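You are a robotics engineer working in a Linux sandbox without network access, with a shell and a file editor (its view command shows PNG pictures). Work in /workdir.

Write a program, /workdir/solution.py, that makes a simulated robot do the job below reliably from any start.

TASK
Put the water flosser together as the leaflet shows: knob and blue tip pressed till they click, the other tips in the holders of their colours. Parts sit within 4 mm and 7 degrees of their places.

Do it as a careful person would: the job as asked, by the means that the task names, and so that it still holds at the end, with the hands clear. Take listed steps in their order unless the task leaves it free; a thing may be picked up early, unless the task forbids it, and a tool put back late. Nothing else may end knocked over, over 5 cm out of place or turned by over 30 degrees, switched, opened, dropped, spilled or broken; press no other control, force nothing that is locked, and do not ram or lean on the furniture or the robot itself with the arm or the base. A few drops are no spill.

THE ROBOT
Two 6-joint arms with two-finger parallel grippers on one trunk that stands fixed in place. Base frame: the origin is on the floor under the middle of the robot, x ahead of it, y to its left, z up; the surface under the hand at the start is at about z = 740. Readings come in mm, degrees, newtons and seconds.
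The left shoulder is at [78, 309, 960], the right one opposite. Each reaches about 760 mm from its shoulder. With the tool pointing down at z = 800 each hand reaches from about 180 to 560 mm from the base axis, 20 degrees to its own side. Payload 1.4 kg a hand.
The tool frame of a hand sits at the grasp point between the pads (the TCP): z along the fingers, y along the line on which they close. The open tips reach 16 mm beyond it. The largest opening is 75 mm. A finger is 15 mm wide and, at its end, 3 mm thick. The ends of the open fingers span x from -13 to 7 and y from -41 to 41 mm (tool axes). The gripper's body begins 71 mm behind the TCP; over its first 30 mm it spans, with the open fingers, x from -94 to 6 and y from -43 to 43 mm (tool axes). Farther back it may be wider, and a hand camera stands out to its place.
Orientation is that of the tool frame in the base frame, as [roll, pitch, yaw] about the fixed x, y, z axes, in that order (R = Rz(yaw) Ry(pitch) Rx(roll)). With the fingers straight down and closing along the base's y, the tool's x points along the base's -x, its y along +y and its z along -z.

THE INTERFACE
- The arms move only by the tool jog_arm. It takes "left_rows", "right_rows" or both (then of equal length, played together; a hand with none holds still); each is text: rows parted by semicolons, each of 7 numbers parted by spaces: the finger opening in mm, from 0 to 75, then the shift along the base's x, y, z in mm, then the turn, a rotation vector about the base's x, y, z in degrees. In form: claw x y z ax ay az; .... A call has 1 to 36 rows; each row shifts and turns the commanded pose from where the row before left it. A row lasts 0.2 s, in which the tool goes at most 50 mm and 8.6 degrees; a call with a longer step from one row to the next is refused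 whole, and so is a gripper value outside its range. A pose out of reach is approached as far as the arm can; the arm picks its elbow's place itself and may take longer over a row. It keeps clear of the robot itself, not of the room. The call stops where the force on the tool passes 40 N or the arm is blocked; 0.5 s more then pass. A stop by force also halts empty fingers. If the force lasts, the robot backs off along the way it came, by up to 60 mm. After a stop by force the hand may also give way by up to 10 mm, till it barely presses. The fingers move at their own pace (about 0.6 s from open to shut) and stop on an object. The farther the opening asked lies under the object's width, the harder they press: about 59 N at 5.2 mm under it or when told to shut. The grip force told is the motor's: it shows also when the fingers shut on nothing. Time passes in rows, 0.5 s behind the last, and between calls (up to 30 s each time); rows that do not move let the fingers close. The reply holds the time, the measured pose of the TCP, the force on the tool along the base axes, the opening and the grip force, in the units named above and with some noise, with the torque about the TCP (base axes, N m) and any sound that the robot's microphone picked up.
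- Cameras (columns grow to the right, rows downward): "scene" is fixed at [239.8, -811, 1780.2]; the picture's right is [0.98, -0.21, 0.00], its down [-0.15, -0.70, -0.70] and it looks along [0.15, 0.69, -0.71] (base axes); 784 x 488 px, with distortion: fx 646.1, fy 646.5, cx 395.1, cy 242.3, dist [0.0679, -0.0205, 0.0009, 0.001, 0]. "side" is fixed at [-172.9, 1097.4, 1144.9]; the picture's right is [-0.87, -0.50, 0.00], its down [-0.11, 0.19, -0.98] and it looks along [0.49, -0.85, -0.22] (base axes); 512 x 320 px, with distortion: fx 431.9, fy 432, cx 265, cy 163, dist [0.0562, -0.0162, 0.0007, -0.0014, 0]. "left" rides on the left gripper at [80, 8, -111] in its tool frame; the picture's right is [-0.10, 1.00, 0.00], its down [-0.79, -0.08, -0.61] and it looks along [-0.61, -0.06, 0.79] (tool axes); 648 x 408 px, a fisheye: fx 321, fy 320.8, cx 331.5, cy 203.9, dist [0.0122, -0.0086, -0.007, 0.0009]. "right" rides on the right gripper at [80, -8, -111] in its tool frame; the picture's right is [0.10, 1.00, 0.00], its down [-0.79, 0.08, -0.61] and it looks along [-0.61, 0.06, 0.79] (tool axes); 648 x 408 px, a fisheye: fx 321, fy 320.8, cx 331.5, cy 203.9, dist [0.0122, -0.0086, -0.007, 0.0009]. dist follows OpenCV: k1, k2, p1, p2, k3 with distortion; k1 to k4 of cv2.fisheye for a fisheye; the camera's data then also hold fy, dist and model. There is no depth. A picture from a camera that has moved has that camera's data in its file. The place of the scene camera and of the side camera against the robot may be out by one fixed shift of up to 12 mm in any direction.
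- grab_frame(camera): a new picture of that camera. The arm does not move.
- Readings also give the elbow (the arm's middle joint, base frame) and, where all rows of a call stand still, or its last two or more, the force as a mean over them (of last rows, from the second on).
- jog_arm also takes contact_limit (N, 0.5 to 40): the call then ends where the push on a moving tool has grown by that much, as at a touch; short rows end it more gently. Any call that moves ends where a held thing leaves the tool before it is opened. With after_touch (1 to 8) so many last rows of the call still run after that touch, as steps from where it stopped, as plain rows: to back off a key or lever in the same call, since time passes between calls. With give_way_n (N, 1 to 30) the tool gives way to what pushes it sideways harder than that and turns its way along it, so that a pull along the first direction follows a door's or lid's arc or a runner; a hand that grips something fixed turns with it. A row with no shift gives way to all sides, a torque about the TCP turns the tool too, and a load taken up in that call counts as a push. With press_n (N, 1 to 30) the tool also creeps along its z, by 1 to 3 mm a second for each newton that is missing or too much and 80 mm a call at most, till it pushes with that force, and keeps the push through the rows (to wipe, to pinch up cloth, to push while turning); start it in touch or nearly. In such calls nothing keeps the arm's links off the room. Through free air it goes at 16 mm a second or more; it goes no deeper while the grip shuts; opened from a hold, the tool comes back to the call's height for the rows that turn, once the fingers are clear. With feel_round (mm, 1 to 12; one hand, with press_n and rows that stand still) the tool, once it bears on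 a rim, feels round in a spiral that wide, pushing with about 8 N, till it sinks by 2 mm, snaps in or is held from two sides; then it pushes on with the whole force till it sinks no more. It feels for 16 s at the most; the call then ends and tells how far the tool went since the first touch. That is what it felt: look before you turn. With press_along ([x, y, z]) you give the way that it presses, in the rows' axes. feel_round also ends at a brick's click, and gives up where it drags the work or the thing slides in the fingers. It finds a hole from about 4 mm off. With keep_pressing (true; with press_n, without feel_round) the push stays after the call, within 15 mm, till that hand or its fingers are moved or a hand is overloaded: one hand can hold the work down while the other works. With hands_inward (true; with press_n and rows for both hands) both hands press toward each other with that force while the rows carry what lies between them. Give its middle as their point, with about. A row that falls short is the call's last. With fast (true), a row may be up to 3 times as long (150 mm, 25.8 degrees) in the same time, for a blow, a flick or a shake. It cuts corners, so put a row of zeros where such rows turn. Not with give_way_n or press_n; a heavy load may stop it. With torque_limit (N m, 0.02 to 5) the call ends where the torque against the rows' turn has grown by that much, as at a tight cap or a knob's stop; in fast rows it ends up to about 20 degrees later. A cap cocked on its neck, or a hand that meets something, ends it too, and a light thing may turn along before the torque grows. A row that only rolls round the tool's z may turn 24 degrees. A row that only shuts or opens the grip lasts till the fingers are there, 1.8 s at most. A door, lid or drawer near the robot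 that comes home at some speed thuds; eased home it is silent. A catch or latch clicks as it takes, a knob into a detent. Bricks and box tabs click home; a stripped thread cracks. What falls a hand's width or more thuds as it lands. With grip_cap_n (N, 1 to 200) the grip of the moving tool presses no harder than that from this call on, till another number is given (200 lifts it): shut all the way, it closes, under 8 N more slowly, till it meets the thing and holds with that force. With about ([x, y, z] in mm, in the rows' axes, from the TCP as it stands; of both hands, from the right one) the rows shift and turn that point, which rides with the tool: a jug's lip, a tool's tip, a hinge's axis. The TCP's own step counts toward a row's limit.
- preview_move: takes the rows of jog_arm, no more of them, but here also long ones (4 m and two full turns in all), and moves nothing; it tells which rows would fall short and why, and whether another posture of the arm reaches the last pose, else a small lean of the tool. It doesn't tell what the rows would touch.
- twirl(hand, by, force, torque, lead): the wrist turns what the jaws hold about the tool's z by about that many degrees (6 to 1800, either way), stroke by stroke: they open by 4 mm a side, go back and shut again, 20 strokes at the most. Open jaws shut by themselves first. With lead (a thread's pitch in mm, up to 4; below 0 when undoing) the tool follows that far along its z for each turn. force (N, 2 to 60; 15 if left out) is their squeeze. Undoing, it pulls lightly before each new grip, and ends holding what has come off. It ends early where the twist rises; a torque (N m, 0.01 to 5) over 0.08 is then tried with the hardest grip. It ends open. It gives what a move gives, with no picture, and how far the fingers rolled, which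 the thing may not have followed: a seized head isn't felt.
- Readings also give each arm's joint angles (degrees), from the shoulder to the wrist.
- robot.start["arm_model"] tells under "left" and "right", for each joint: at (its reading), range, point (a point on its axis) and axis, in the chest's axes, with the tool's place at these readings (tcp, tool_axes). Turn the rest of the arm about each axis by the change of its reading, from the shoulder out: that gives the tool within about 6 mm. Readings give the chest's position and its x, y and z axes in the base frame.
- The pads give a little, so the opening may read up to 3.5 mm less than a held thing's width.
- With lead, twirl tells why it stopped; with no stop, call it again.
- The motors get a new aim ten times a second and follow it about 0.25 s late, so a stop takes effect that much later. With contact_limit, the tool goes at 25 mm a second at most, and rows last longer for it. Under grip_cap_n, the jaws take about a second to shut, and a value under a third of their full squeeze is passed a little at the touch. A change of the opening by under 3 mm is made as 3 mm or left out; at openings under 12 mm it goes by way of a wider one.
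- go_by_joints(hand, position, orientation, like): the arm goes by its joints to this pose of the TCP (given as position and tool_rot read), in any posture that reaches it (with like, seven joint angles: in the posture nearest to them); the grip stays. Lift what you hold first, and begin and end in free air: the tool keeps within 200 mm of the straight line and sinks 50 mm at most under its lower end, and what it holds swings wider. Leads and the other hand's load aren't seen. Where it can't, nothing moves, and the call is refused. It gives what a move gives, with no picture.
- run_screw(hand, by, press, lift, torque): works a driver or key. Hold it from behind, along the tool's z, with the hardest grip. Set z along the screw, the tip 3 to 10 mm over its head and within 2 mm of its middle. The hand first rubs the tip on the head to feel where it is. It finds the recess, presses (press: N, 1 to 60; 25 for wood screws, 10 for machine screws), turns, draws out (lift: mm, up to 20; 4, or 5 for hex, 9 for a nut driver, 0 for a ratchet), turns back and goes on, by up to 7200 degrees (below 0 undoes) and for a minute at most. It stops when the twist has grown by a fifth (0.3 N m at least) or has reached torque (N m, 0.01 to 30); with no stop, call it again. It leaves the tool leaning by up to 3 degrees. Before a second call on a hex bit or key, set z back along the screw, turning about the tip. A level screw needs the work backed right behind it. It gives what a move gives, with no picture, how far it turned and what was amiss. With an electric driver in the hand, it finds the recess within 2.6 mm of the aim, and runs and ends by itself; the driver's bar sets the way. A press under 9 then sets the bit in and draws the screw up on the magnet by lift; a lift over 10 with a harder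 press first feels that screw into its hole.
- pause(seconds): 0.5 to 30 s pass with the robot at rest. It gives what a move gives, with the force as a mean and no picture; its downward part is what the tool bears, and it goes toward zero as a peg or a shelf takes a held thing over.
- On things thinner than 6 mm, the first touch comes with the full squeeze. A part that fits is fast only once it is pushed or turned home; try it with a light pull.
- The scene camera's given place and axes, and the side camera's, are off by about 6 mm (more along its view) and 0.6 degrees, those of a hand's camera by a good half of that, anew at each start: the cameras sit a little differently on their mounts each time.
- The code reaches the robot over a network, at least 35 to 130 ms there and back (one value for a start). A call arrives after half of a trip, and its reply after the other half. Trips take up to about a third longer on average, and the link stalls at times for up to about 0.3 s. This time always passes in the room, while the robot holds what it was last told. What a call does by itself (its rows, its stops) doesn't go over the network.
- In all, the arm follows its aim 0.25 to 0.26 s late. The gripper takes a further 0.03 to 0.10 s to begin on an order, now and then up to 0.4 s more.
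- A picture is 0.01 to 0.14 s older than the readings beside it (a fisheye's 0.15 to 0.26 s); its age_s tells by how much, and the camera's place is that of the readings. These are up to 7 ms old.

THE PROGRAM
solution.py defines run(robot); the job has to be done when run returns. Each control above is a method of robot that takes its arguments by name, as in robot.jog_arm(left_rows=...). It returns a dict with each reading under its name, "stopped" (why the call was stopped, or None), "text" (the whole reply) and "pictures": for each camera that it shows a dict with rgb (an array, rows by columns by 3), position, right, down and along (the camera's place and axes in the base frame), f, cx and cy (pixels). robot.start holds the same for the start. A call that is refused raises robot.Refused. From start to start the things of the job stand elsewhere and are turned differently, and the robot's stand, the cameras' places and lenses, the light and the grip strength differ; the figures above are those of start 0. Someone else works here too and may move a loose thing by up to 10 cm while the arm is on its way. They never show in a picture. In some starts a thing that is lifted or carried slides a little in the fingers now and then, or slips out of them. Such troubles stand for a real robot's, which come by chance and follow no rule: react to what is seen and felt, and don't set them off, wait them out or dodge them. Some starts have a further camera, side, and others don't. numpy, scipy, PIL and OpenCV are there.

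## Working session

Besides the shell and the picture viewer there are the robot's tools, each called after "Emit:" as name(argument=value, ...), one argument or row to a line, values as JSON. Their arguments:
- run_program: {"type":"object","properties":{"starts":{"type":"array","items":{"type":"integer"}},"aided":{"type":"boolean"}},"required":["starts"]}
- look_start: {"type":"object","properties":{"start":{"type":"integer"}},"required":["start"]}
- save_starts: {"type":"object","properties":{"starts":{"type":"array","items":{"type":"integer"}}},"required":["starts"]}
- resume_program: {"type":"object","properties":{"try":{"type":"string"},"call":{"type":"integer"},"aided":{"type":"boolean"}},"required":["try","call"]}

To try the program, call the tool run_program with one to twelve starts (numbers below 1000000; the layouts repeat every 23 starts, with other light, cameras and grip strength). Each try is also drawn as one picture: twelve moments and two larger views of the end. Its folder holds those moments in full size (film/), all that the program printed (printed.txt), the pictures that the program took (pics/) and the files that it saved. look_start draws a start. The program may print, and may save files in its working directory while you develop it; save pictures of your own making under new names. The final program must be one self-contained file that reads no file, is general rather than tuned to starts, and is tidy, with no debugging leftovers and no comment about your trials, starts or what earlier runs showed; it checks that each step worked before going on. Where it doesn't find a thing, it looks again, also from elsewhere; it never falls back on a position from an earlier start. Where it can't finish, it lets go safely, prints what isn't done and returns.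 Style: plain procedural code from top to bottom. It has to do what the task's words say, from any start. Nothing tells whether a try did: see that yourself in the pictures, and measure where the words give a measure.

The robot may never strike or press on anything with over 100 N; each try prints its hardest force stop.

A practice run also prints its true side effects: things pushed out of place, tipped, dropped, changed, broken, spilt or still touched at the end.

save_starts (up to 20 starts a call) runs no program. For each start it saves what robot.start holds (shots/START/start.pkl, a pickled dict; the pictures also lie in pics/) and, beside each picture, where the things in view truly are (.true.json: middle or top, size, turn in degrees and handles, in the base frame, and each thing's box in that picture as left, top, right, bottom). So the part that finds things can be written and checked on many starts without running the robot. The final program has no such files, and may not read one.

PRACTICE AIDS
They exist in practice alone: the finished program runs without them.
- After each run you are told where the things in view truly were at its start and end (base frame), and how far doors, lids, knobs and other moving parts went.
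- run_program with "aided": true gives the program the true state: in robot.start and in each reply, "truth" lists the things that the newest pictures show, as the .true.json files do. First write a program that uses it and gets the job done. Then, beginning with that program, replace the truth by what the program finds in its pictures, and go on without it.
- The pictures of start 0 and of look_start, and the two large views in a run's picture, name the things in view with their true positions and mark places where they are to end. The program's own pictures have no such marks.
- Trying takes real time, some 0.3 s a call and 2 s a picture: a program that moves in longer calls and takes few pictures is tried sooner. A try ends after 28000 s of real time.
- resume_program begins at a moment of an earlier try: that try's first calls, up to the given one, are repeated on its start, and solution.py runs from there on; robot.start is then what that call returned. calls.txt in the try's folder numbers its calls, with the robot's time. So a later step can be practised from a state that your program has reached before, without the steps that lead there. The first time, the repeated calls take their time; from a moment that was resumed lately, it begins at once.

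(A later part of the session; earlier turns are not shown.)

```bash
cd /workdir; ls; wc -l src/*.py; cat dev/build.sh; cat src/a_core.py
```

```text
dev
pics
runs
shots
solution.py
src
src_v1
src_v2
src_v3
start0
  409 src/a_core.py
  530 src/b_vision.py
  299 src/c_plan.py
  199 src/d_move.py
  426 src/e_task.py
 1863 total
#!/bin/bash
cd /workdir
cat src/[a-z]_*.py > solution.py
if [ "$1" != final ]; then sed '/^def layout/,/^    return d/d' dev/tools.py >> solution.py; cat dev/tail.py >> solution.py; fi
python -c "import ast;ast.parse(open('/workdir/solution.py').read())" && wc -l solution.py
"""Put the water flosser together.

The places of the parts and the errors of arms and cameras are held in one Kalman filter, which is fed
by fitting the parts' outlines to pictures. Grips and paths are searched against a collision model.
Lengths are in mm, angles in degrees, poses are 4 x 4 frames.
"""
import collections
import copy
import itertools

import cv2
import numpy as np
from scipy.spatial.transform import Rotation

RAD = np.pi / 180
TABLE = 740.0
HANDS = ('left', 'right')
TIPS = ('blue', 'green', 'yellow', 'pink')


# ---------------------------------------------------------------- frames

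def shift(x=0.0, y=0.0, z=0.0):
    p = np.stack(np.broadcast_arrays(x, y, z), -1)
    T = np.tile(np.eye(4), p.shape[:-1] + (1, 1))
    T[..., :3, 3] = p
    return T


def turn(axis, angle):
    a = np.asarray(angle) * RAD
    i, j = ((1, 2), (2, 0), (0, 1))['xyz'.index(axis)]
    T = np.tile(np.eye(4), a.shape + (1, 1))
    T[..., i, i] = T[..., j, j] = np.cos(a)
    T[..., j, i], T[..., i, j] = np.sin(a), -np.sin(a)
    return T


def frame(position, axes):
    T = shift(*position)
    T[:3, :3] = Rotation.from_matrix(axes).as_matrix()
    return T


def inv(T):
    return np.linalg.inv(T)


def apply(T, points):
    return points @ np.swapaxes(T[..., :3, :3], -1, -2) + (T[..., None, :3, 3] if T.ndim > 2 else T[:3, 3])


def nudge(twist):
    return frame(twist[:3], Rotation.from_rotvec(twist[3:], degrees=True).as_matrix())


def twist_of(T):
    return np.r_[T[:3, 3], Rotation.from_matrix(T[:3, :3]).as_rotvec(degrees=True)]


def adjoint(T):
    """Carries a small twist in the axes of T over to the axes in which T is given."""
    A = np.zeros((6, 6))
    A[:3, :3] = A[3:, 3:] = T[:3, :3]
    A[:3, 3:] = np.cross(T[:3, 3], T[:3, :3].T).T * RAD
    return A


def length(v):
    return np.linalg.norm(v, axis=-1)


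def ramp(x, low, high):
    return np.clip((x - low) / (high - low), 0, 1)


def lean_of(T):
    return np.arccos(np.clip(T[2, 2], -1, 1)) / RAD


def yaw_of(T):
    return np.arctan2(T[1, 0], T[0, 0]) / RAD


def flat(T):
    """The pose set level on the table."""
    return shift(T[0, 3], T[1, 3], TABLE) @ turn('z', yaw_of(T))


def wrap(angle):
    return (angle + 180) % 360 - 180


# ---------------------------------------------------------------- arms

FOOT = {'left': shift(60, 300, 960), 'right': shift(60, -300, 960)}
SIDE = {'left': 1, 'right': -1}
UPPER_ARM, FOREARM, WRIST = 264.0, 252.2, 74.0
CHAIN = (('z', shift()), ('y', shift(20)), ('y', shift(z=UPPER_ARM)), ('y', shift(z=FOREARM)),
         ('x', shift(z=WRIST)), ('z', shift()))
TOOL = shift(44, 0, 166.3)
JOINT_LOW = np.array([-80, -45, 16, -68, -75, -110])
JOINT_HIGH = np.array([80, 105, 152, 96, 75, 110])
STIFFNESS = np.array([75, 75, 75, 27, 27, 27])      # N m per radian


def links(foot, q):
    """The frames of the six joints and of the tool."""
    out = [foot]
    for i, (axis, offset) in enumerate(CHAIN):
        out.append(out[-1] @ offset @ turn(axis, q[..., i]))
    return out[1:] + [out[-1] @ TOOL]


def joints_for(foot, tool):
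    """Inverse kinematics; nan where the pose is out of reach."""
    W = inv(foot) @ tool @ inv(TOOL)
    x, y, z = W[..., 0, 3], W[..., 1, 3], W[..., 2, 3]
    swing = np.arctan2(y, x) / RAD
    M = turn('z', -swing) @ W
    pitch = np.arctan2(M[..., 0, 2], M[..., 2, 2]) % (2 * np.pi)
    side = np.arcsin(np.clip(-M[..., 1, 2], -1, 1))
    roll = np.arctan2(M[..., 1, 0], M[..., 1, 1])
    u, v = np.hypot(x, y) - 20 - WRIST * np.sin(pitch), z - WRIST * np.cos(pitch)
    with np.errstate(invalid='ignore'):
        elbow = np.arccos((u * u + v * v - UPPER_ARM ** 2 - FOREARM ** 2) / (2 * UPPER_ARM * FOREARM))
    shoulder = np.arctan2(u, v) - np.arctan2(FOREARM * np.sin(elbow), UPPER_ARM + FOREARM * np.cos(elbow))
    return np.stack([swing * RAD, shoulder, elbow, pitch - shoulder - elbow, side, roll], -1) / RAD


def joint_twists(frames):
    """Twist in the base frame for one degree of each joint, as columns."""
    return np.array([adjoint(T)[:, 3 + 'xyz'.index(axis)] for T, (axis, _) in zip(frames, CHAIN)]).T


def weight_moments(q):
    """Shape of the weight's moment on each joint."""
    upper, fore, wrist = np.sin(np.cumsum(q[..., 1:4], -1) * RAD).T
    side = np.sin(q[..., 4] * RAD) * np.cos(q[..., 1:4].sum(-1) * RAD).T
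    return np.array([0 * side, .58 * upper + .33 * fore + .13 * wrist, .33 * fore + .13 * wrist,
                     .13 * wrist, -.06 * side, 0 * side]).T


# ---------------------------------------------------------------- things

def disc(colour, z0, z1, radius, bore=0.0, x=0.0, y=0.0, blur=0.0):
    return dict(colour=colour, middle=np.array([x, y, (z0 + z1) / 2]),
                half=np.array([radius, radius, (z1 - z0) / 2]), round=True, bore=bore, blur=blur)


def brick(colour, z0, z1, wide, deep, fillet=0.01, x=0.0, y=0.0):
    return dict(colour=colour, middle=np.array([x, y, (z0 + z1) / 2]),
                half=np.array([wide, deep, z1 - z0]) / 2, round=False, fillet=fillet, blur=0.0)


HOLDERS = {'green': (0, -38), 'yellow': (-36, -38), 'pink': (-72, -38)}
SEAT, CUP, SHAFT = (52, 22), (-52, 22), (55, -38)
LEAFLET_LEAN = turn('x', -30.5)

# Solids of each thing in its own frame. Those without a colour only take up room.
SOLIDS = {
    'base': [*[disc(colour, 44, 59.1, 8.3, 0, *xy) for colour, xy in HOLDERS.items()],
             brick('white', 0, 44, 190, 125, 8), disc('teal', 44, 56, 33.4, 29.8, *SEAT),
             disc('teal', 44, 68, 19.9, 15.8, *CUP), disc('steel', 44, 53.3, 2.9, 0, *SHAFT)],
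    'block': [brick('wood', 0, 20, 190, 50)],
    'leaflet': [brick('white', 0, 297, 420, 2), brick(None, 0, 260, 420, 120, y=60)],
    'tank': [disc('teal', 2, 104.6, 28, blur=.9), disc('steel', 3.2, 4.4, 6), disc(None, 0, 105, 29)],
    'wand': [disc('teal', 105.4, 119, 11.8), disc('white', 0, 103, 15), disc('steel', 29.6, 31.6, 15.2)],
    'lid': [disc('teal', 11.4, 24.5, 7.6), disc('white', 8.6, 10.6, 28.8), disc('white', .8, 9, 25.3)],
    'knob': [disc('teal', .3, 15.3, 13.1, blur=.25)],
    **{tip: [disc(tip, 14.4, 30, 7.1), disc(tip, 30, 75, 2.25), disc(tip, 0, 14, 3.5), disc(None, 75, 83, 4),
             *[disc(None, 83, 91, 3, y=y) for y in (-8, -3, 3, 8)]] for tip in TIPS},
}
THINGS = tuple(SOLIDS)

ORDER = ('knob', 'tank', 'lid', 'wand', 'blue', 'green', 'yellow', 'pink')
CLICKING = ('knob', 'blue')
# What each part goes onto, its frame there, and how far above that it first meets the rim.
PLACES = {'knob': ('base', shift(*SHAFT, 44), 9.3), 'tank': ('base', shift(*SEAT, 44), 12),
          'lid': ('tank', shift(z=97), 8), 'wand': ('base', shift(*CUP, 44), 24),
          'blue': ('wand', shift(z=105), 14),
          **{tip: ('base', shift(*xy, 45), 14) for tip, xy in HOLDERS.items()}}


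# ---------------------------------------------------------------- the filter

NODES = THINGS + ('scene', 'left foot', 'right foot', 'left camera', 'right camera')
ARM_TERMS = tuple(f'{hand} {term}' for hand in HANDS for term in ('offset', 'sag', 'wobble'))
SLOT = {name: slice(6 * i, 6 * i + 6) for i, name in enumerate(NODES + ARM_TERMS)}
WOBBLE = np.array([.15, .15, .15, .25, .25, .25])

cov = np.zeros((6 * len(SLOT), 6 * len(SLOT)))
parent = {}     # node -> the node that carries it, None for the room
rest = {}       # node -> its frame in that of its parent
error = {term: np.zeros(6) for term in ARM_TERMS}
read = {}       # hand -> joint angles as read
opening = {}    # hand -> width between the fingers
grasp = {}      # hand -> width at which it took what it holds
missing = set()     # things that weren't where they should have shown
FILTER = (cov, parent, rest, error, missing)


def restore(saved):
    saved = copy.deepcopy(saved)
    cov[:] = saved[0]
    for live, old in zip(FILTER[1:], saved[1:]):
        live.clear()
        live.update(old)


def bend(hand, q):
    """True joint angles less those read."""
    return error[hand + ' offset'] + error[hand + ' wobble'] + error[hand + ' sag'] * weight_moments(q)


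def true_links(hand, q=None):
    q = read[hand] if q is None else q
    return links(rest[hand + ' foot'], q + bend(hand, q))


def joints_to(hand, tool):
    """The readings at which the tool truly has this pose."""
    q = joints_for(rest[hand + ' foot'], tool)
    return q - bend(hand, q)


def pose(node):
    if node is None:
        return np.eye(4)
    return true_links(node)[-1] if node in HANDS else pose(parent[node]) @ rest[node]


def known(*left_out):
    return {name: pose(name) for name in THINGS if name in rest and name not in left_out}


def rides(node, carrier):
    return node == carrier or node in rest and rides(parent[node], carrier)


def held_by(hand):
    return next((name for name in THINGS if name in rest and parent[name] == hand), None)


def place_of(name):
    return pose(PLACES[name][0]) @ PLACES[name][1]


def height_of(name):
    return (inv(place_of(name)) @ pose(name))[2, 3]


def fallen(T):
    return lean_of(T) > 45


def entered(name):
    """Whether the part has gone in past the rim of its place."""
    if name not in PLACES or PLACES[name][0] not in rest:
        return False
    T = inv(place_of(name)) @ pose(name)
    over = length(T[:2, 3]) < (6 if name == 'knob' else 10 if name in HOLDERS else 14)
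    return over and -9 < T[2, 3] < PLACES[name][2] - 3.5 and lean_of(T) < 15


def sensitivity(node):
    """Twist of the node in the base frame for a unit of each state."""
    if node is None:
        return np.zeros((6, len(cov)))
    if node in HANDS:
        J, twists = sensitivity(node + ' foot'), joint_twists(true_links(node))
        J[:, SLOT[node + ' offset']] = J[:, SLOT[node + ' wobble']] = twists
        J[:, SLOT[node + ' sag']] = twists * weight_moments(read[node])
        return J
    J = sensitivity(parent[node])
    J[:, SLOT[node]] = adjoint(pose(node))
    return J


def relative(node, other):
    """Twist of the node against the other, in the node's own axes, for a unit of each state."""
    return adjoint(inv(pose(node))) @ (sensitivity(node) - sensitivity(other))


def absorb(H, prior, twist, posterior):
    """Takes in that the twist H x, of the prior covariance, was found to have this mean and covariance."""
    gain = cov @ H.T @ np.linalg.inv(prior)
    step = gain @ twist
    cov[:] -= gain @ (prior - posterior) @ gain.T
    cov[:] = (cov + cov.T) / 2
    for node in rest:
        rest[node] = rest[node] @ nudge(step[SLOT[node]])
    for term in error:
        error[term] += step[SLOT[term]]


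def loosen(node, sigma, axes=None):
    """Adds doubt about the node's pose, along and about the given axes (else the room's, at the node)."""
    T = pose(node)
    A = adjoint(inv(T) @ (shift(*T[:3, 3]) if axes is None else axes)) * sigma
    cov[SLOT[node], SLOT[node]] += A @ A.T


def forget(node):
    cov[SLOT[node], :] = cov[:, SLOT[node]] = 0
    rest.pop(node, None)


def settle(node, carrier, local, sigma):
    """Starts the node afresh at this frame of its carrier."""
    forget(node)
    parent[node], rest[node] = carrier, local
    loosen(node, sigma)


def hand_over(node, carrier):
    """From now on the node rides with another carrier."""
    H, slot = relative(node, carrier), SLOT[node]
    rest[node], parent[node] = inv(pose(carrier)) @ pose(node), carrier
    cov[slot, :] = H @ cov
    cov[:, slot] = cov @ H.T


def reframe(node, T):
    """Takes T, given in the node's frame, as its frame from now on."""
    A, slot = adjoint(inv(T)), SLOT[node]
    rest[node] = rest[node] @ T
    cov[slot, :] = A @ cov[slot, :]
    cov[:, slot] = cov[:, slot] @ A.T


def note_joints(hand, q):
    """Takes new joint readings; the arm's unexplained error wanders as it moves."""
    travel = np.abs(q - read.get(hand, q))
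    keep = np.exp(-travel.max() / 40) * np.where(travel > .08, .97, 1)
    slot = SLOT[hand + ' wobble']
    error[hand + ' wobble'] *= keep
    cov[slot, :] *= keep[:, None]
    cov[:, slot] *= keep
    cov[slot, slot] += np.diag(WOBBLE ** 2 * (1 - keep ** 2))
    read[hand] = q


def tool_as_read(reply, hand):
    axes = Rotation.from_euler('xyz', reply[hand + '_tool_rot'], degrees=True).as_matrix()
    return frame(reply[hand + '_position'], axes)


def camera_as_read(picture):
    return frame(picture['position'], np.array([picture['right'], picture['down'], picture['along']]).T)


def doubt_arm(hand):
    """Adds as much doubt about the arm's errors as there is before any picture."""
    for term, sigma in (('offset', [.7, .9, .9, 2.3, 2, 2.3]), ('sag', [0, .7, 1, 2.5, 2, 0]), ('wobble', WOBBLE)):
        slot = SLOT[f'{hand} {term}']
        cov[slot, slot] += np.diag(np.square(sigma))


def start_filter(start):
    settle('scene', None, camera_as_read(start['pictures']['scene']), [8, 8, 8, .6, .6, .6])
    for hand in HANDS:
        tool = tool_as_read(start, hand)
        doubt_arm(hand)
        note_joints(hand, joints_for(FOOT[hand], tool))
        opening[hand] = start[hand + '_grip_width']
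        settle(hand + ' foot', None, FOOT[hand], [6, 6, 6, .7, .7, .7])
        settle(hand + ' camera', hand, inv(tool) @ camera_as_read(start['pictures'][hand]), [3, 3, 5, .4, .4, .4])


# ---------------------------------------------------------------- the robot's body, as balls

def ball_grid(xs, ys, zs, radius):
    return np.array([[x, y, z, radius] for x in xs for y in ys for z in zs], float)


def finger_balls():
    """One finger, its pad at y = 0."""
    balls = []
    for z in (14.3, 10.5, 6, 0, -7, -16, -27, -39, -51):
        radius = np.interp(z, [-50, 14.3], [14, 1.7])
        far = np.interp(z, [-47, -38, -22, 0, 16], [-94, -60, -40, -20, -7]) + radius
        balls += [[x, radius, z, radius] for x in np.linspace(6 - radius, far, int((6 - far) / (radius + 3)) + 1)]
    return np.array(balls)


FINGER = finger_balls()
PALM = np.vstack([ball_grid(np.linspace(-83, -5, 6), np.linspace(-32, 32, 5), [-70], 12.5),
                  ball_grid([-44], [0], [-105, -130, -155, -180], 32), ball_grid([-44], [0], [-205, -240], 42),
                  ball_grid([-83], [0], [-95], 16), ball_grid([0, 20, 40, 60], [0], [-122], 12),
                  ball_grid([88], [-6, 6], [-120], 22)])
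ARM_BALLS = {1: ball_grid([0], [0], np.linspace(0, UPPER_ARM, 6), 50),
             2: ball_grid([-20], [0], np.linspace(0, FOREARM, 7), 48),
             3: ball_grid([-45, -80], [0], [WRIST], 40)}


def hand_balls(width):
    finger = FINGER + [0, width / 2, 0, 0]
    return np.vstack([finger, finger * [1, -1, 1, 1], PALM])


def placed(T, balls):
    centres = apply(T, balls[:, :3])
    return np.concatenate([centres, np.broadcast_to(balls[:, 3:], centres.shape[:-1] + (1,))], -1)


def body_balls(frames, width):
    return np.concatenate([placed(frames[-1], hand_balls(width))]
                          + [placed(frames[i], balls) for i, balls in ARM_BALLS.items()], -2)
```

```bash
cd /workdir; cat src/b_vision.py
```

```text
# ---------------------------------------------------------------- pictures

COLOURS = ('dark', 'white', 'steel', 'wood', 'teal') + TIPS
FURNISHINGS = ('base', 'block', 'leaflet')
PICTURE_NOISE = np.diag(np.square([.1, .1, .1, .15, .15, .15]))
FINGERTIP = np.array([6.5, 1.2, 16])
table_tone = {}     # camera -> the table's colour in its last picture that showed enough of it


def project(picture, points):
    x, y, z = np.moveaxis(points, -1, 0)
    k = picture['dist']
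    if picture['model'] == 'fisheye':
        r = np.hypot(x, y) + 1e-9
        t = np.minimum(np.arctan2(r, z), 1.5)
        s = t * t
        gain = t * (1 + s * (k[0] + s * (k[1] + s * (k[2] + s * k[3])))) / r
        a, b = x * gain, y * gain
    else:
        x, y = x / np.maximum(z, 1), y / np.maximum(z, 1)
        s = np.minimum(x * x + y * y, 1.5)
        gain = 1 + s * (k[0] + s * (k[1] + s * k[4]))
        a = x * gain + 2 * k[2] * x * y + k[3] * (s + 2 * x * x)
        b = y * gain + 2 * k[3] * x * y + k[2] * (s + 2 * y * y)
    return np.stack([picture['cx'] + picture['f'] * a, picture['cy'] + picture['fy'] * b], -1)


def sample(image, pixels):
    flat = pixels.reshape(-1, 2).astype(np.float32)
    grid = np.pad(flat, ((0, 1024 - len(flat) % 1024), (0, 0))).reshape(-1, 1024, 2)
    values = cv2.remap(image, grid, None, cv2.INTER_LINEAR).reshape((-1,) + image.shape[2:])
    return values[:len(flat)].reshape(pixels.shape[:-1] + image.shape[2:])


def shade(view, colour, pixels):
    """How well the pixels match the colour; colour is an index into COLOURS, or an array of them."""
    height, width = view['rgb'].shape[:2]
    row = np.clip(pixels[..., 1], 0, height - 1) + height * np.asarray(colour)
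    return sample(view['colours'], np.stack([np.clip(pixels[..., 0], 0, width - 1), row], -1))


def pixels_of(view, points):
    return project(view['picture'], apply(inv(pose(view['node'])), points))


def make_view(picture, camera):
    """Soft colour maps, measured against the table's own colour, and a mask of what the robot leaves free."""
    rgb = picture['rgb'].astype(np.float32)
    view = dict(picture=picture, hand=camera, node=camera if camera == 'scene' else camera + ' camera',
                rgb=cv2.GaussianBlur(rgb, (0, 0), .6), seen={})
    log = np.log(cv2.GaussianBlur(rgb, (0, 0), .7) + 10)
    tones = np.dstack([log[..., 0] - log[..., 1], log[..., 2] - log[..., 1], log.mean(2)])
    free = cv2.erode((cv2.blur(rgb.max(2), (9, 9)) > 0).astype(np.float32), np.ones((9, 9)), borderValue=0)
    for hand in HANDS:
        balls = placed(inv(pose(view['node'])), body_balls(true_links(hand), opening[hand]))
        for ball in balls[(balls[:, 2] > 50) & (hand != camera)]:
            centre = project(picture, ball[:3]).astype(int)
            cv2.circle(free, centre.tolist(), int(picture['f'] * ball[3] / ball[2]) + 2, 0, -1)
    spots = np.mgrid[340:760:12, -450:500:12, TABLE:TABLE + 1].reshape(3, -1).T
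    spots = pixels_of(view, spots[~hidden(view, spots, known(*missing))])
    table = sample(tones, spots[sample(free, spots) > .9])
    table = table[table[:, 2] > 4]
    if len(table) > 60:
        middling = np.abs(table[:, 2] - np.sort(table[:, 2])[len(table) // 2]) < .3
        table_tone[camera] = np.median(table[middling], 0)
    u, v, light = np.moveaxis(tones - table_tone.get(camera, np.median(tones, (0, 1))), 2, 0)
    grey = ramp(np.abs(u - .04), .14, .08) * ramp(np.abs(v + .05), .2, .12)
    maps = dict(dark=ramp(light, -.7, -1), steel=np.clip(1.5 - 3 * light, 0, 5),
                white=grey * np.clip(2.5 * light + 6 * (u - v), 0, 2),
                wood=ramp(u, .1, .18) * ramp(-v, .2, .32) * ramp(u + .4 * v, -.08, 0),
                teal=ramp(-u, .04, .1) * ramp(v - .55 * u, -.03, .03) * ramp(v + .3 * u, .2, .1),
                blue=ramp(v - .2 * u, .15, .3) * ramp(u, .25, .1) * ramp(light, -.1, -.3),
                green=ramp(-v, .15, .3) * ramp(u + .1 * v, -.03, -.15),
                yellow=ramp(-v, .4, .6) * ramp(u, .03, .12) * ramp(u + .4 * v, .03, -.05),
                pink=ramp(u, .15, .3) * ramp(v + .3 * u, -.1, 0))
    shaded_teal = cv2.GaussianBlur(u, (0, 0), 1.5) < -.13
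    black = ((maps['dark'] > .5) & (np.hypot(u, v) < .33) & ~shaded_teal).astype(np.uint8)
    _, patches, stats, _ = cv2.connectedComponentsWithStats(cv2.morphologyEx(black, cv2.MORPH_OPEN, np.ones((3, 3))))
    black = (patches > 0) & (stats[patches, cv2.CC_STAT_AREA] > 900)
    view['free'] = free * (1 - cv2.dilate(black.astype(np.float32), np.ones((5, 5))))
    view['colours'] = np.vstack([maps[colour] for colour in COLOURS]).astype(np.float32)
    return view


def round_outline(solid, eye, step):
    """Points, tangents and outward directions of a round solid's edges, about its middle."""
    radius, _, half = solid['half']
    far, bearing = np.hypot(*eye[:2]), np.arctan2(eye[1], eye[0])
    up, pieces = np.array([0, 0, 1.0]), []
    rims = [(radius, half, eye[2] < half, 1, 1), (radius, -half, eye[2] > -half, 1, -1)]
    if solid['bore']:
        rims += [(solid['bore'], half, True, -1, 1), (solid['bore'], -half, False, -1, 0)]
    for r, z, near, outward, upward in rims if radius > 2.5 else ():
        span = np.arccos(min(1, r / far))
        span = span if near else np.pi - span
        count = int(2 * span * r / step) + 2
        a = bearing + (0 if near else np.pi) + span * np.linspace(-1, 1, 2 * count + 1)[1::2]
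        e = np.c_[np.cos(a), np.sin(a), 0 * a]
        pieces.append((r * e + z * up, np.cross(up, e), outward * e + upward * up))
    for side in (-1, 1) if far > radius else ():
        a = bearing + side * np.arccos(radius / far)
        e = np.array([np.cos(a), np.sin(a), 0])
        count = int(2 * half / step * far / length(eye)) + 1
        z = half * np.linspace(-1, 1, 2 * count + 1)[1::2]
        pieces.append((radius * e + np.outer(z, up), np.tile(up, (count, 1)), np.tile(e, (count, 1))))
    return pieces


def brick_outline(solid, eye, step):
    """The same for a brick with rounded edges."""
    fillet, core, pieces = solid['fillet'], solid['half'] - solid['fillet'], []
    for i, a, b, side in itertools.product(range(3), (-1, 1), (-1, 1), (-1, 1)):
        along, signs = np.eye(3)[i], np.roll([0, a, b], i)
        sight = (eye - signs * core) * (1 - along)
        ratio = min(1, fillet / length(sight))
        sight = sight / length(sight)
        e = sight * ratio + side * np.cross(along, sight) * np.sqrt(1 - ratio ** 2)
        if (e * signs > 0).sum() == 2 and core[i] > 6:
            count = int(core[i] / step) + 1
            s = (core[i] - 5) * np.linspace(-1, 1, 2 * count + 1)[1::2]
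            pieces.append((signs * core + fillet * e + np.outer(s, along), np.tile(along, (count, 1)),
                           np.tile(e, (count, 1))))
    return pieces


def hidden_by(solid, eye, points):
    """Whether the solid lies between the eye and the points; all in the frame of its thing."""
    origin, rays = eye - solid['middle'], points - eye
    rays = np.where(np.abs(rays) < 1e-9, 1e-9, rays)
    half = solid['half'] - (.1 if solid['round'] else .3 + .4 * solid['fillet'])
    a, b = (-half - origin) / rays, (half - origin) / rays
    enter = np.maximum(np.minimum(a, b).max(1), 0)
    leave = np.minimum(np.maximum(a, b).min(1), 1 - .7 / length(rays))
    if not solid['round']:
        return enter < leave
    nearest = np.clip(-(rays[:, :2] @ origin[:2]) / (rays[:, :2] ** 2).sum(1), enter, leave)
    first, least, last = (length(origin[:2] + t[:, None] * rays[:, :2]) for t in (enter, nearest, leave))
    return (enter < leave) & (least < half[0] - .1) & (np.maximum(first, last) > solid['bore'] + .2)


def hidden(view, points, frames, colour=None):
    """Whether any of these things (or only their solids of one colour) hides the points."""
    eye, out = pose(view['node'])[:3, 3], np.zeros(len(points), bool)
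    for name, T in frames.items():
        back = inv(T)
        local_eye, local = apply(back, eye), apply(back, points)
        for solid in SOLIDS[name]:
            if solid['colour'] and colour in (None, solid['colour']):
                out |= hidden_by(solid, local_eye, local)
    return out


def outline(view, name, T):
    """The edges that the thing would show at T, in its own frame."""
    eye = apply(inv(T), pose(view['node'])[:3, 3])
    step = max(1, 3 * length(eye) / view['picture']['f'])
    pieces = []
    cupped = name == 'wand' and parent.get(name) == 'base'      # then the gap round it would pass for its ring
    for i, solid in enumerate(SOLIDS[name][:2] if cupped else SOLIDS[name]):
        edges = round_outline if solid['round'] else brick_outline
        for points, along, outward in edges(solid, eye - solid['middle'], step) if solid['colour'] else []:
            tags = np.tile([i, COLOURS.index(solid['colour'])], (len(points), 1))
            pieces.append((points + solid['middle'], along, outward, tags))
    points, along, outward, tags = (np.concatenate(part) for part in zip(*pieces))
    across = np.cross(along, points - eye)
    across *= (np.sign((across * outward).sum(1)) / length(across))[:, None]
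    facing = ~hidden(view, apply(T, points), {} if name == 'tank' else {name: T})
    shown = facing & ~hidden(view, apply(T, points), known(name, *missing))
    return dict(points=points[shown], along=along[shown], across=across[shown],
                solid=tags[shown, 0], colour=tags[shown, 1], whole=facing.sum())


def contrast(view, edges, T, moves, gap):
    """How much more of their colour lies inside the edges than outside, for each move of the thing."""
    pick = slice(None, None, len(edges['points']) // 120 + 1)
    points, across = edges['points'][pick], edges['across'][pick]
    inner, outer = (pixels_of(view, apply(T, points + s * gap * across) + moves[:, None]) for s in (-1, 1))
    steps = shade(view, edges['colour'][pick], inner) - shade(view, edges['colour'][pick], outer)
    free = sample(view['free'], outer)
    return (steps * free).sum(1) / np.maximum(free.sum(1), .6 * len(points) + 1)


def seek(view, colour, pixels, normals, reach):
    """Distance along each normal to the edge at which its colour ends, and whether there is one."""
    s = np.arange(-int(2 * reach) - 7, int(2 * reach) + 8) / 2
    line = pixels[:, None] + s[:, None] * normals[:, None]
    match, rgb, rows = shade(view, colour[:, None], line), sample(view['rgb'], line), np.arange(len(line))
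    drop = (match[:, 1:-11] + match[:, 3:-9] - match[:, 9:-3] - match[:, 11:-1]) / 2
    drop *= np.exp(-.35 * (s[6:-6] / reach) ** 2)
    i = drop.argmax(1) + 6
    slope = np.einsum('nsc,nc->ns', rgb[:, :-2] - rgb[:, 2:], rgb[rows, i - 4] - rgb[rows, i + 4])
    peak = slope[rows[:, None], i[:, None] + np.arange(-4, 3)].argmax(1)
    j = i - 4 + peak
    before, top, after = slope[rows, j - 1], slope[rows, j], slope[rows, j + 1]
    offset = s[j + 1] + .25 * (before - after) / np.minimum(before - 2 * top + after, -1e-6)
    offset = np.where((peak > 0) & (peak < 6), offset, s[i])
    free = sample(view['free'], pixels + offset[:, None] * normals)
    return offset, (drop.max(1) > .35) & (free > .5)


def linearise(view, T, points, normals):
    """How far the points' pixels go along their normals for each part of a twist of their frame."""
    pixels = pixels_of(view, apply(T, points[:, None] + .01 * np.vstack([np.zeros(3), np.eye(3)])))
    gradient = np.einsum('nkc,nc->nk', pixels[:, 1:] - pixels[:, :1], normals) / .01
    return np.c_[gradient, np.cross(points, gradient) * RAD]


def fit(view, name, T, prior, twist, reaches):
    """Draws the thing's outline onto the picture's edges, starting from T moved by the twist."""
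    count = len(SOLIDS[name])
    scale = view['picture']['f'] / length(T[:3, 3] - pose(view['node'])[:3, 3])
    noise = np.hypot(.3, [solid['blur'] * scale / 2 for solid in SOLIDS[name]])
    weight = np.diag(np.r_[np.zeros(6), noise ** -2])
    weight[:6, :6] = np.linalg.inv(prior)
    state = np.r_[twist, np.zeros(count)]
    for n, reach in enumerate(reaches):
        now = T @ nudge(state[:6])
        if n in (0, 2):
            edges = outline(view, name, now)
        points = edges['points']
        pixels = pixels_of(view, apply(now, points))
        tangents = pixels_of(view, apply(now, points + .1 * edges['along'])) - pixels
        normals = tangents[:, ::-1] * [1, -1] / (length(tangents)[:, None] + 1e-12)
        outward = pixels_of(view, apply(now, points + .1 * edges['across'])) - pixels
        normals *= np.sign((outward * normals).sum(1))[:, None]
        offset, found = seek(view, edges['colour'], pixels, normals, reach)
        J = np.c_[linearise(view, now, points, normals), np.eye(count)[edges['solid']]]
        target = offset + J[:, :6] @ state[:6]
        share = found * np.minimum(1, 14 / (np.bincount(edges['solid'], found, count) + 1))[edges['solid']]
        sigma = np.maximum(noise[edges['solid']], reach / 8)
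        for _ in range(4):
            w = share / (sigma ** 2 + ((target - J @ state) / 2.2) ** 2)
            posterior = np.linalg.inv(weight + J.T @ (w[:, None] * J))
            state = posterior @ (J.T @ (w * target))
    agree = found & (np.abs(target - J @ state) < 3.3 * sigma)
    due = agree | (sample(view['free'], pixels) > .5)
    inside = shade(view, edges['colour'], pixels - 1.5 * normals) > .4
    blends = inside & (shade(view, edges['colour'], pixels + 2 * normals) > .4)
    faint = (edges['colour'] < COLOURS.index('wood')) | (name == 'tank')
    against = (due & ~agree & ~blends) * np.where(faint, .4, 1)
    return dict(twist=state[:6], posterior=posterior[:6, :6], agree=agree.sum(), due=due.sum(), total=len(points),
                support=agree.sum() / max(1, agree.sum() + against.sum()),
                share=agree.sum() / max(1, due.sum(), .7 * edges['whole']),
                surprise=np.sqrt(state[:6] @ weight[:6, :6] @ state[:6]))


def middle_of(name):
    return np.mean([solid['middle'] for solid in SOLIDS[name] if solid['colour']], 0)


def match(view, name, T, prior):
    """The best fit of a thing that is near T, by a search across the line of sight where the doubt is wide."""
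    middle = middle_of(name)
    sight = middle - apply(inv(T), pose(view['node'])[:3, 3])
    pixel = length(sight) / view['picture']['f']
    plane = np.linalg.svd(sight[None])[2][1:]
    A = plane @ adjoint(shift(*-middle))[:3]
    spread = A @ prior @ A.T
    doubt = np.sqrt(np.linalg.eigvalsh(spread)[1]) / pixel
    if doubt < 1.3:
        return dict(fit(view, name, T, prior, np.zeros(6), (4, 3, 2)), doubt=doubt)
    span = min(3.5 * doubt, 60)
    steps = np.mgrid[-1:1:41j, -1:1:41j].reshape(2, -1).T * span * pixel
    scores = contrast(view, outline(view, name, T), T, steps @ plane @ T[:3, :3].T, max(1.5, span / 16) * pixel)
    best = steps[np.argmax(scores - .01 * (steps @ np.linalg.inv(spread) * steps).sum(1))]
    reaches = (10, 7, 5, 3, 2) if name in FURNISHINGS else (5, 4, 3, 2)
    return dict(fit(view, name, T, prior, prior @ A.T @ np.linalg.solve(spread, best), reaches), doubt=doubt)


def upset(name):
    """How far the thing may have moved unseen, and along and about which axes."""
    T = pose(name)
    if parent[name] in HANDS:
        tool = pose(parent[name])
        return [1.5, .3, 3.5, 1, 4, 2], shift(*tool[:3, 3]) @ turn('z', np.arctan2(-tool[0, 1], tool[1, 1]) / RAD)
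    if parent[name] is None:
        return [8, 8, .3, .3, .3, 6], shift(*T[:3, 3])
    return [1, 1, 1.5, 2, 2, .1], shift(*T[:3, 3])


def absent(view, name, edges):
    """Whether much of the thing would lie in plain view, apart from all others, and yet its colour doesn't show."""
    points = apply(pose(name), edges['points'] - 1.5 * edges['across'])
    axes, plain = pose(view['node'])[:3, :2].T, np.ones(len(points), bool)
    for aside in 4 * np.vstack([np.zeros(3), axes, -axes]):
        plain &= sample(view['free'], pixels_of(view, points + aside)) > .5
        plain &= ~hidden(view, points + aside, known(name))
    telling = plain & (edges['colour'] >= COLOURS.index('wood'))
    tinted = telling & (shade(view, edges['colour'], pixels_of(view, points)) > .4)
    return plain.sum() > max(14, .45 * len(points)) and tinted.sum() <= .2 * telling.sum()


def sharpness(view, name, T):
    """The share of the thing's outline at T along which the picture has an edge, of whatever colours."""
    edges = outline(view, name, T)
    inner, outer = (pixels_of(view, apply(T, edges['points'] + s * edges['across'])) for s in (-.7, .7))
    steps = length(np.log((sample(view['rgb'], inner) + 10) / (sample(view['rgb'], outer) + 10)))
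    free = sample(view['free'], outer)
    return ramp(steps, .08, .25) @ free / (free.sum() + 1)


def slipped(view, name):
    """Among the frames in the hand to which a held part may have slid and swung, the one that suits the picture."""
    tool, options = pose(parent[name]), []
    down = tool[:3, 1] * tool[2, 1] - [0, 0, 1]
    moves = np.outer(np.arange(-10, 42), down)
    for angle in (0,) if name in ('knob', 'lid', 'base') else range(-12, 13, 3):
        T = tool @ shift(z=8) @ turn('y', angle) @ shift(z=-8) @ rest[name]
        scores = contrast(view, outline(view, name, T), T, moves, 1) - .001 * length(moves) - .003 * abs(angle)
        options.append((scores.max(), inv(tool) @ shift(*moves[scores.argmax()]) @ T))
    return max(options, key=lambda option: option[0])[1]


def measure(view, name):
    """Fits the thing near where the filter has it. A small part's distance is trusted less than its bearing."""
    T, H, noise = pose(name), relative(name, view['node']), PICTURE_NOISE.copy()
    if name not in FURNISHINGS:
        sight = middle_of(name) - apply(inv(T), pose(view['node'])[:3, 3])
        noise[:3, :3] += np.outer(sight, sight) * (.03 if parent[name] == view['hand'] else .01) ** 2
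    prior = H @ cov @ H.T + noise
    return dict(match(view, name, T, prior), H=H, prior=prior)


def measure_moved(view, name, first):
    """Supposes that the thing has moved a little, and keeps that if it fits better than the first measure."""
    before, unmoved = copy.deepcopy(FILTER), pose(name) @ nudge(first['twist'])
    if parent[name] in HANDS:
        rest[name] = slipped(view, name)
    loosen(name, *upset(name))
    second = measure(view, name)
    if parent[name] in HANDS:
        needed = .95 * first['agree'] if first['surprise'] > 3.5 else 1.15 * first['agree'] + 4
        gain = sharpness(view, name, pose(name) @ nudge(second['twist'])) - sharpness(view, name, unmoved)
        better = gain > .03 and second['agree'] > needed and second['support'] > .6 and second['share'] > .3
    else:
        better = second['support'] > .75 and second['share'] > .45
    if better and second['support'] > first['support'] - .05 and second['surprise'] < 5:
        return second
    restore(before)
    return first


def track(view, name, lenient=True):
    """Updates the thing from the view. Gives the share of its outline seen; under 0 where it should show and doesn't."""
    edges = outline(view, name, pose(name))
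    if (sample(view['free'], pixels_of(view, apply(pose(name), edges['points']))) > .5).sum() < 12:
        return 0
    result = measure(view, name)
    poor = result['support'] < .6 or result['surprise'] > 6
    if parent[name] in HANDS:
        suspect = parent[name] == view['hand'] and not entered(name)
    else:
        suspect = poor and (parent[name] is None or view['hand'] in HANDS)
    if lenient and suspect:
        result = measure_moved(view, name, result)
    if (result['support'] > .6 and result['agree'] >= max(10, .25 * result['due']) and result['surprise'] < 6
            and result['share'] > min(.35, result['doubt'] / 15)):
        absorb(result['H'], result['prior'], result['twist'], result['posterior'])
        missing.discard(name)
        return result['share']
    if result['support'] < .4 and absent(view, name, edges):
        missing.add(name)
        return -1
    return -.1 * (result['due'] > .4 * edges['whole'])


def track_all(view, lenient=True, first='base'):
    return {name: track(view, name, lenient) for name in sorted(known(), key=lambda name: name != first)}


def register(view):
    """Tracks all things in a hand's view from afar.

    One false match can mislead the rest. So where several don't fit, each is tried first, with the arm in doubt."""
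    apart = [name for name in known() if parent[name] is None]
    before = copy.deepcopy(FILTER)
    seen = track_all(view)
    best, top = copy.deepcopy(FILTER), sum(seen[name] for name in apart) + 1
    if sum(seen[name] < 0 for name in apart) > 1:
        for first in [name for name in apart if seen[name]]:
            restore(before)
            doubt_arm(view['hand'])
            again = track_all(view, False, first)
            score = sum(again[name] for name in apart)
            if score > top:
                best, top, seen = copy.deepcopy(FILTER), score, again
    restore(best)
    return seen


def find_fingertip(view, pixel, axes):
    """How far the finger's dark, wedge-shaped end lies from the pixel, along it and across; None if unclear."""
    grid = np.mgrid[-40:40:.5, -40:40:.5]
    dark = shade(view, COLOURS.index('dark'), pixel + np.moveaxis(grid, 0, -1) @ axes)
    down, across = np.mgrid[-9:5:.5, -8:8.5:.5]
    wedge = ramp(np.minimum(-.4 - down, 2 - .42 * down - np.abs(across)), -1, 1).astype(np.float32)
    misfit = cv2.matchTemplate(dark, wedge, cv2.TM_SQDIFF) / wedge.size
    i, j = np.unravel_index(misfit.argmin(), misfit.shape)
    return grid[:, i, j] - [down[0, 0], across[0, 0]] if misfit[i, j] < .04 else None


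def check_fingers(view):
    """Finds the ends of the open fingers in the hand's own picture, which tells how the camera sits."""
    hand, rows, offsets = view['hand'], [], []
    T, H = pose(hand), relative(hand, view['node'])
    for side in (-1, 1):
        end = (FINGERTIP + [0, opening[hand] / 2, 0]) * [1, side, 1]
        pixel, root = pixels_of(view, apply(T, np.array([end, end - [4, 0, 10]])))
        axes = np.array([pixel - root, (pixel - root)[::-1] * [1, -1]]) / length(pixel - root)
        offsets.append(find_fingertip(view, pixel, axes))
        rows.append(linearise(view, T, np.array([end, end]), axes))
    if any(offset is None for offset in offsets):
        return
    J, offsets, prior = np.vstack(rows), np.concatenate(offsets), H @ cov @ H.T + PICTURE_NOISE
    spread = J @ prior @ J.T + .7 ** 2 * np.eye(4)
    if offsets @ np.linalg.solve(spread, offsets) < 36:
        gain = prior @ J.T @ np.linalg.inv(spread)
        absorb(H, prior, gain @ offsets, prior - gain @ J @ prior)


# How a thing may rest on the table, the yaws to try, the solids by whose colour it is looked for, the grid's step.
STANDING = [(shift(), [0])]
SEARCHES = {
    'base': ([(shift(), range(0, 360, 8))], (0, 1, 2), 4),
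    'block': ([(shift(), range(0, 180, 6))], (0,), 5),
    'leaflet': ([(LEAFLET_LEAN, range(-114, -65, 4))], (0,), 12),
    'tank': (STANDING + [(shift(z=29) @ turn('y', 90), range(0, 180, 10))], (0,), 4),
    'wand': (STANDING + [(shift(z=15) @ turn('y', 90), range(0, 360, 6))], (0,), 3),
    'lid': (STANDING, (0,), 3),
    'knob': (STANDING + [(shift(z=13) @ turn('y', 90), range(0, 180, 20))], (0,), 3),
    **{tip: ([(shift(z=6.3), [0]), (shift(z=7) @ turn('y', 92), range(0, 360, 5))], (0,), 2) for tip in TIPS},
}


def guesses(view, name, stances, floor):
    """Poses over these points of the floor at which the thing's outline suits the picture, best first."""
    _, anchors, step = SEARCHES[name]
    eye, others, out = pose(view['node'])[:3, 3], known(name, *missing), []
    for (stance, yaws), anchor in itertools.product(stances, anchors):
        solid = SOLIDS[name][anchor]
        spots = floor + [0, 0, apply(stance, solid['middle'])[2]]
        pixels = pixels_of(view, spots)
        spots = spots[shade(view, COLOURS.index(solid['colour']), pixels) * sample(view['free'], pixels) > .5]
        spots = spots[~hidden(view, eye + 2 * (spots - eye), others, solid['colour'])]
        cells = np.unique(spots[:, :2] // (40 * step), axis=0, return_inverse=True)[1].ravel()
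        for cell, yaw in itertools.product(np.unique(cells), yaws):
            group = spots[cells == cell]
            centre = group.mean(0)
            T = shift(*centre) @ turn('z', yaw) @ frame([0, 0, 0], stance[:3, :3]) @ shift(*-solid['middle'])
            edges = outline(view, name, T)
            if len(edges['points']) > 10:
                gap = max(.6 * step, 1.5 * length(centre - eye) / view['picture']['f'])
                scores = contrast(view, edges, T, group - centre, gap)
                out.append((scores.max(), shift(*(group[scores.argmax()] - centre)) @ T))
    return [T for score, T in sorted(out, key=lambda guess: -guess[0]) if score > .15]


def candidates(view, name, anywhere):
    """Poses that the thing might have, each with its doubt. A part that has been lost may also have fallen."""
    stances, _, step = SEARCHES[name]
    floor = np.mgrid[180:1000:step, -620:620:step, TABLE:TABLE + 1].reshape(3, -1).T
    H = adjoint(inv(shift(500, 0, TABLE))) @ sensitivity(view['node'])
    far, lean = step + np.sqrt(np.trace((H @ cov @ H.T)[:3, :3])), 1.5 if name in TIPS else .2
    if name in rest and not anywhere:
        floor = floor[length(floor[:, :2] - pose(name)[:2, 3]) < 250]
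    poses = guesses(view, name, stances[:1], floor)[:4]
    out = [(T, [far, far, .3, lean, lean, 6]) for T in poses]
    if name in PLACES and {name, 'base', PLACES[name][0]} <= set(rest):
        floor[:, 2] += 44 * (np.abs(apply(inv(pose('base')), floor)[:, :2]) < [95, 62]).all(1)
        out += [(T, [far, far, 2, 4, 4, 6]) for T in guesses(view, name, stances, floor)[:4]]
        out.append((place_of(name), [2, 2, 3, 2, 2, 1]))
    return out


def try_place(views, name, T, sigma):
    """Supposes the thing at T and tells how far the views bear that out; nothing unless the first one does."""
    settle(name, None, T, sigma)
    score = track(views[0], name, False)
    if score < .35:
        return 0
    score += sum(max(-.6, track(view, name, False)) for view in views[1:])
    return score * (.8 if fallen(T) else 1)


def search(views, name, anywhere):
    """Looks for the thing in the views and takes the place that they bear out best. Tells whether there was one."""
    before = best = copy.deepcopy(FILTER)
    top = max(.45, sum(view['seen'].get(name, 0) for view in views) + .1)
    for view in views:
        for T, sigma in candidates(view, name, anywhere):
            score = try_place([view] + [other for other in views if other is not view], name, T, sigma)
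            if score > top:
                top, best = score, copy.deepcopy(FILTER)
            restore(before)
    restore(best)
    if best is not before:
        missing.discard(name)
    return best is not before


def dark_spot(view, point):
    """How much darker the picture is at about this point than a little way round it."""
    axes, steel = pose(view['node'])[:3, :2].T, COLOURS.index('steel')
    near = point + np.mgrid[-4:5, -4:5].reshape(2, -1).T @ axes
    inner, outer = pixels_of(view, near), pixels_of(view, near[:, None] + 11 * np.vstack([axes, -axes]))
    depth = shade(view, steel, inner) - np.sort(shade(view, steel, outer), 1)[:, 2]
    return (depth * sample(view['free'], outer).min(1)).max()


def check_tank_ends(views):
    """The bottom of a lying tank is the end with the dark valve."""
    ends = apply(pose('tank'), np.array([[0, 0, 3.8], [0, 0, 102.8]]))
    bottom, top = (sum(dark_spot(view, end) for view in views) for end in ends)
    if top > bottom + .1:
        reframe('tank', shift(z=106.6) @ turn('x', 180))


def check_lid(views):
    """Tries whether the lid rests with one side on the tank's rim, and keeps that if it fits much better."""
    before, (carrier, local, rim), found = copy.deepcopy(FILTER), PLACES['lid'], []
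    for T in [local, *local @ turn('z', np.arange(0, 360, 45)) @ shift(2, 0, rim / 2) @ turn('y', -9)]:
        settle('lid', carrier, T, [1, 1, .5, 1.5, 1.5, .1])
        fits = [measure(view, 'lid') for view in views]
        found.append((sum(result['agree'] for result in fits), T @ nudge(fits[0]['twist'])))
    restore(before)
    score, T = max(found, key=lambda option: option[0])
    if score > 1.2 * found[0][0] and lean_of(T) > 6:
        settle('lid', carrier, T, [1, 1, 1, 1.5, 1.5, .1])
```

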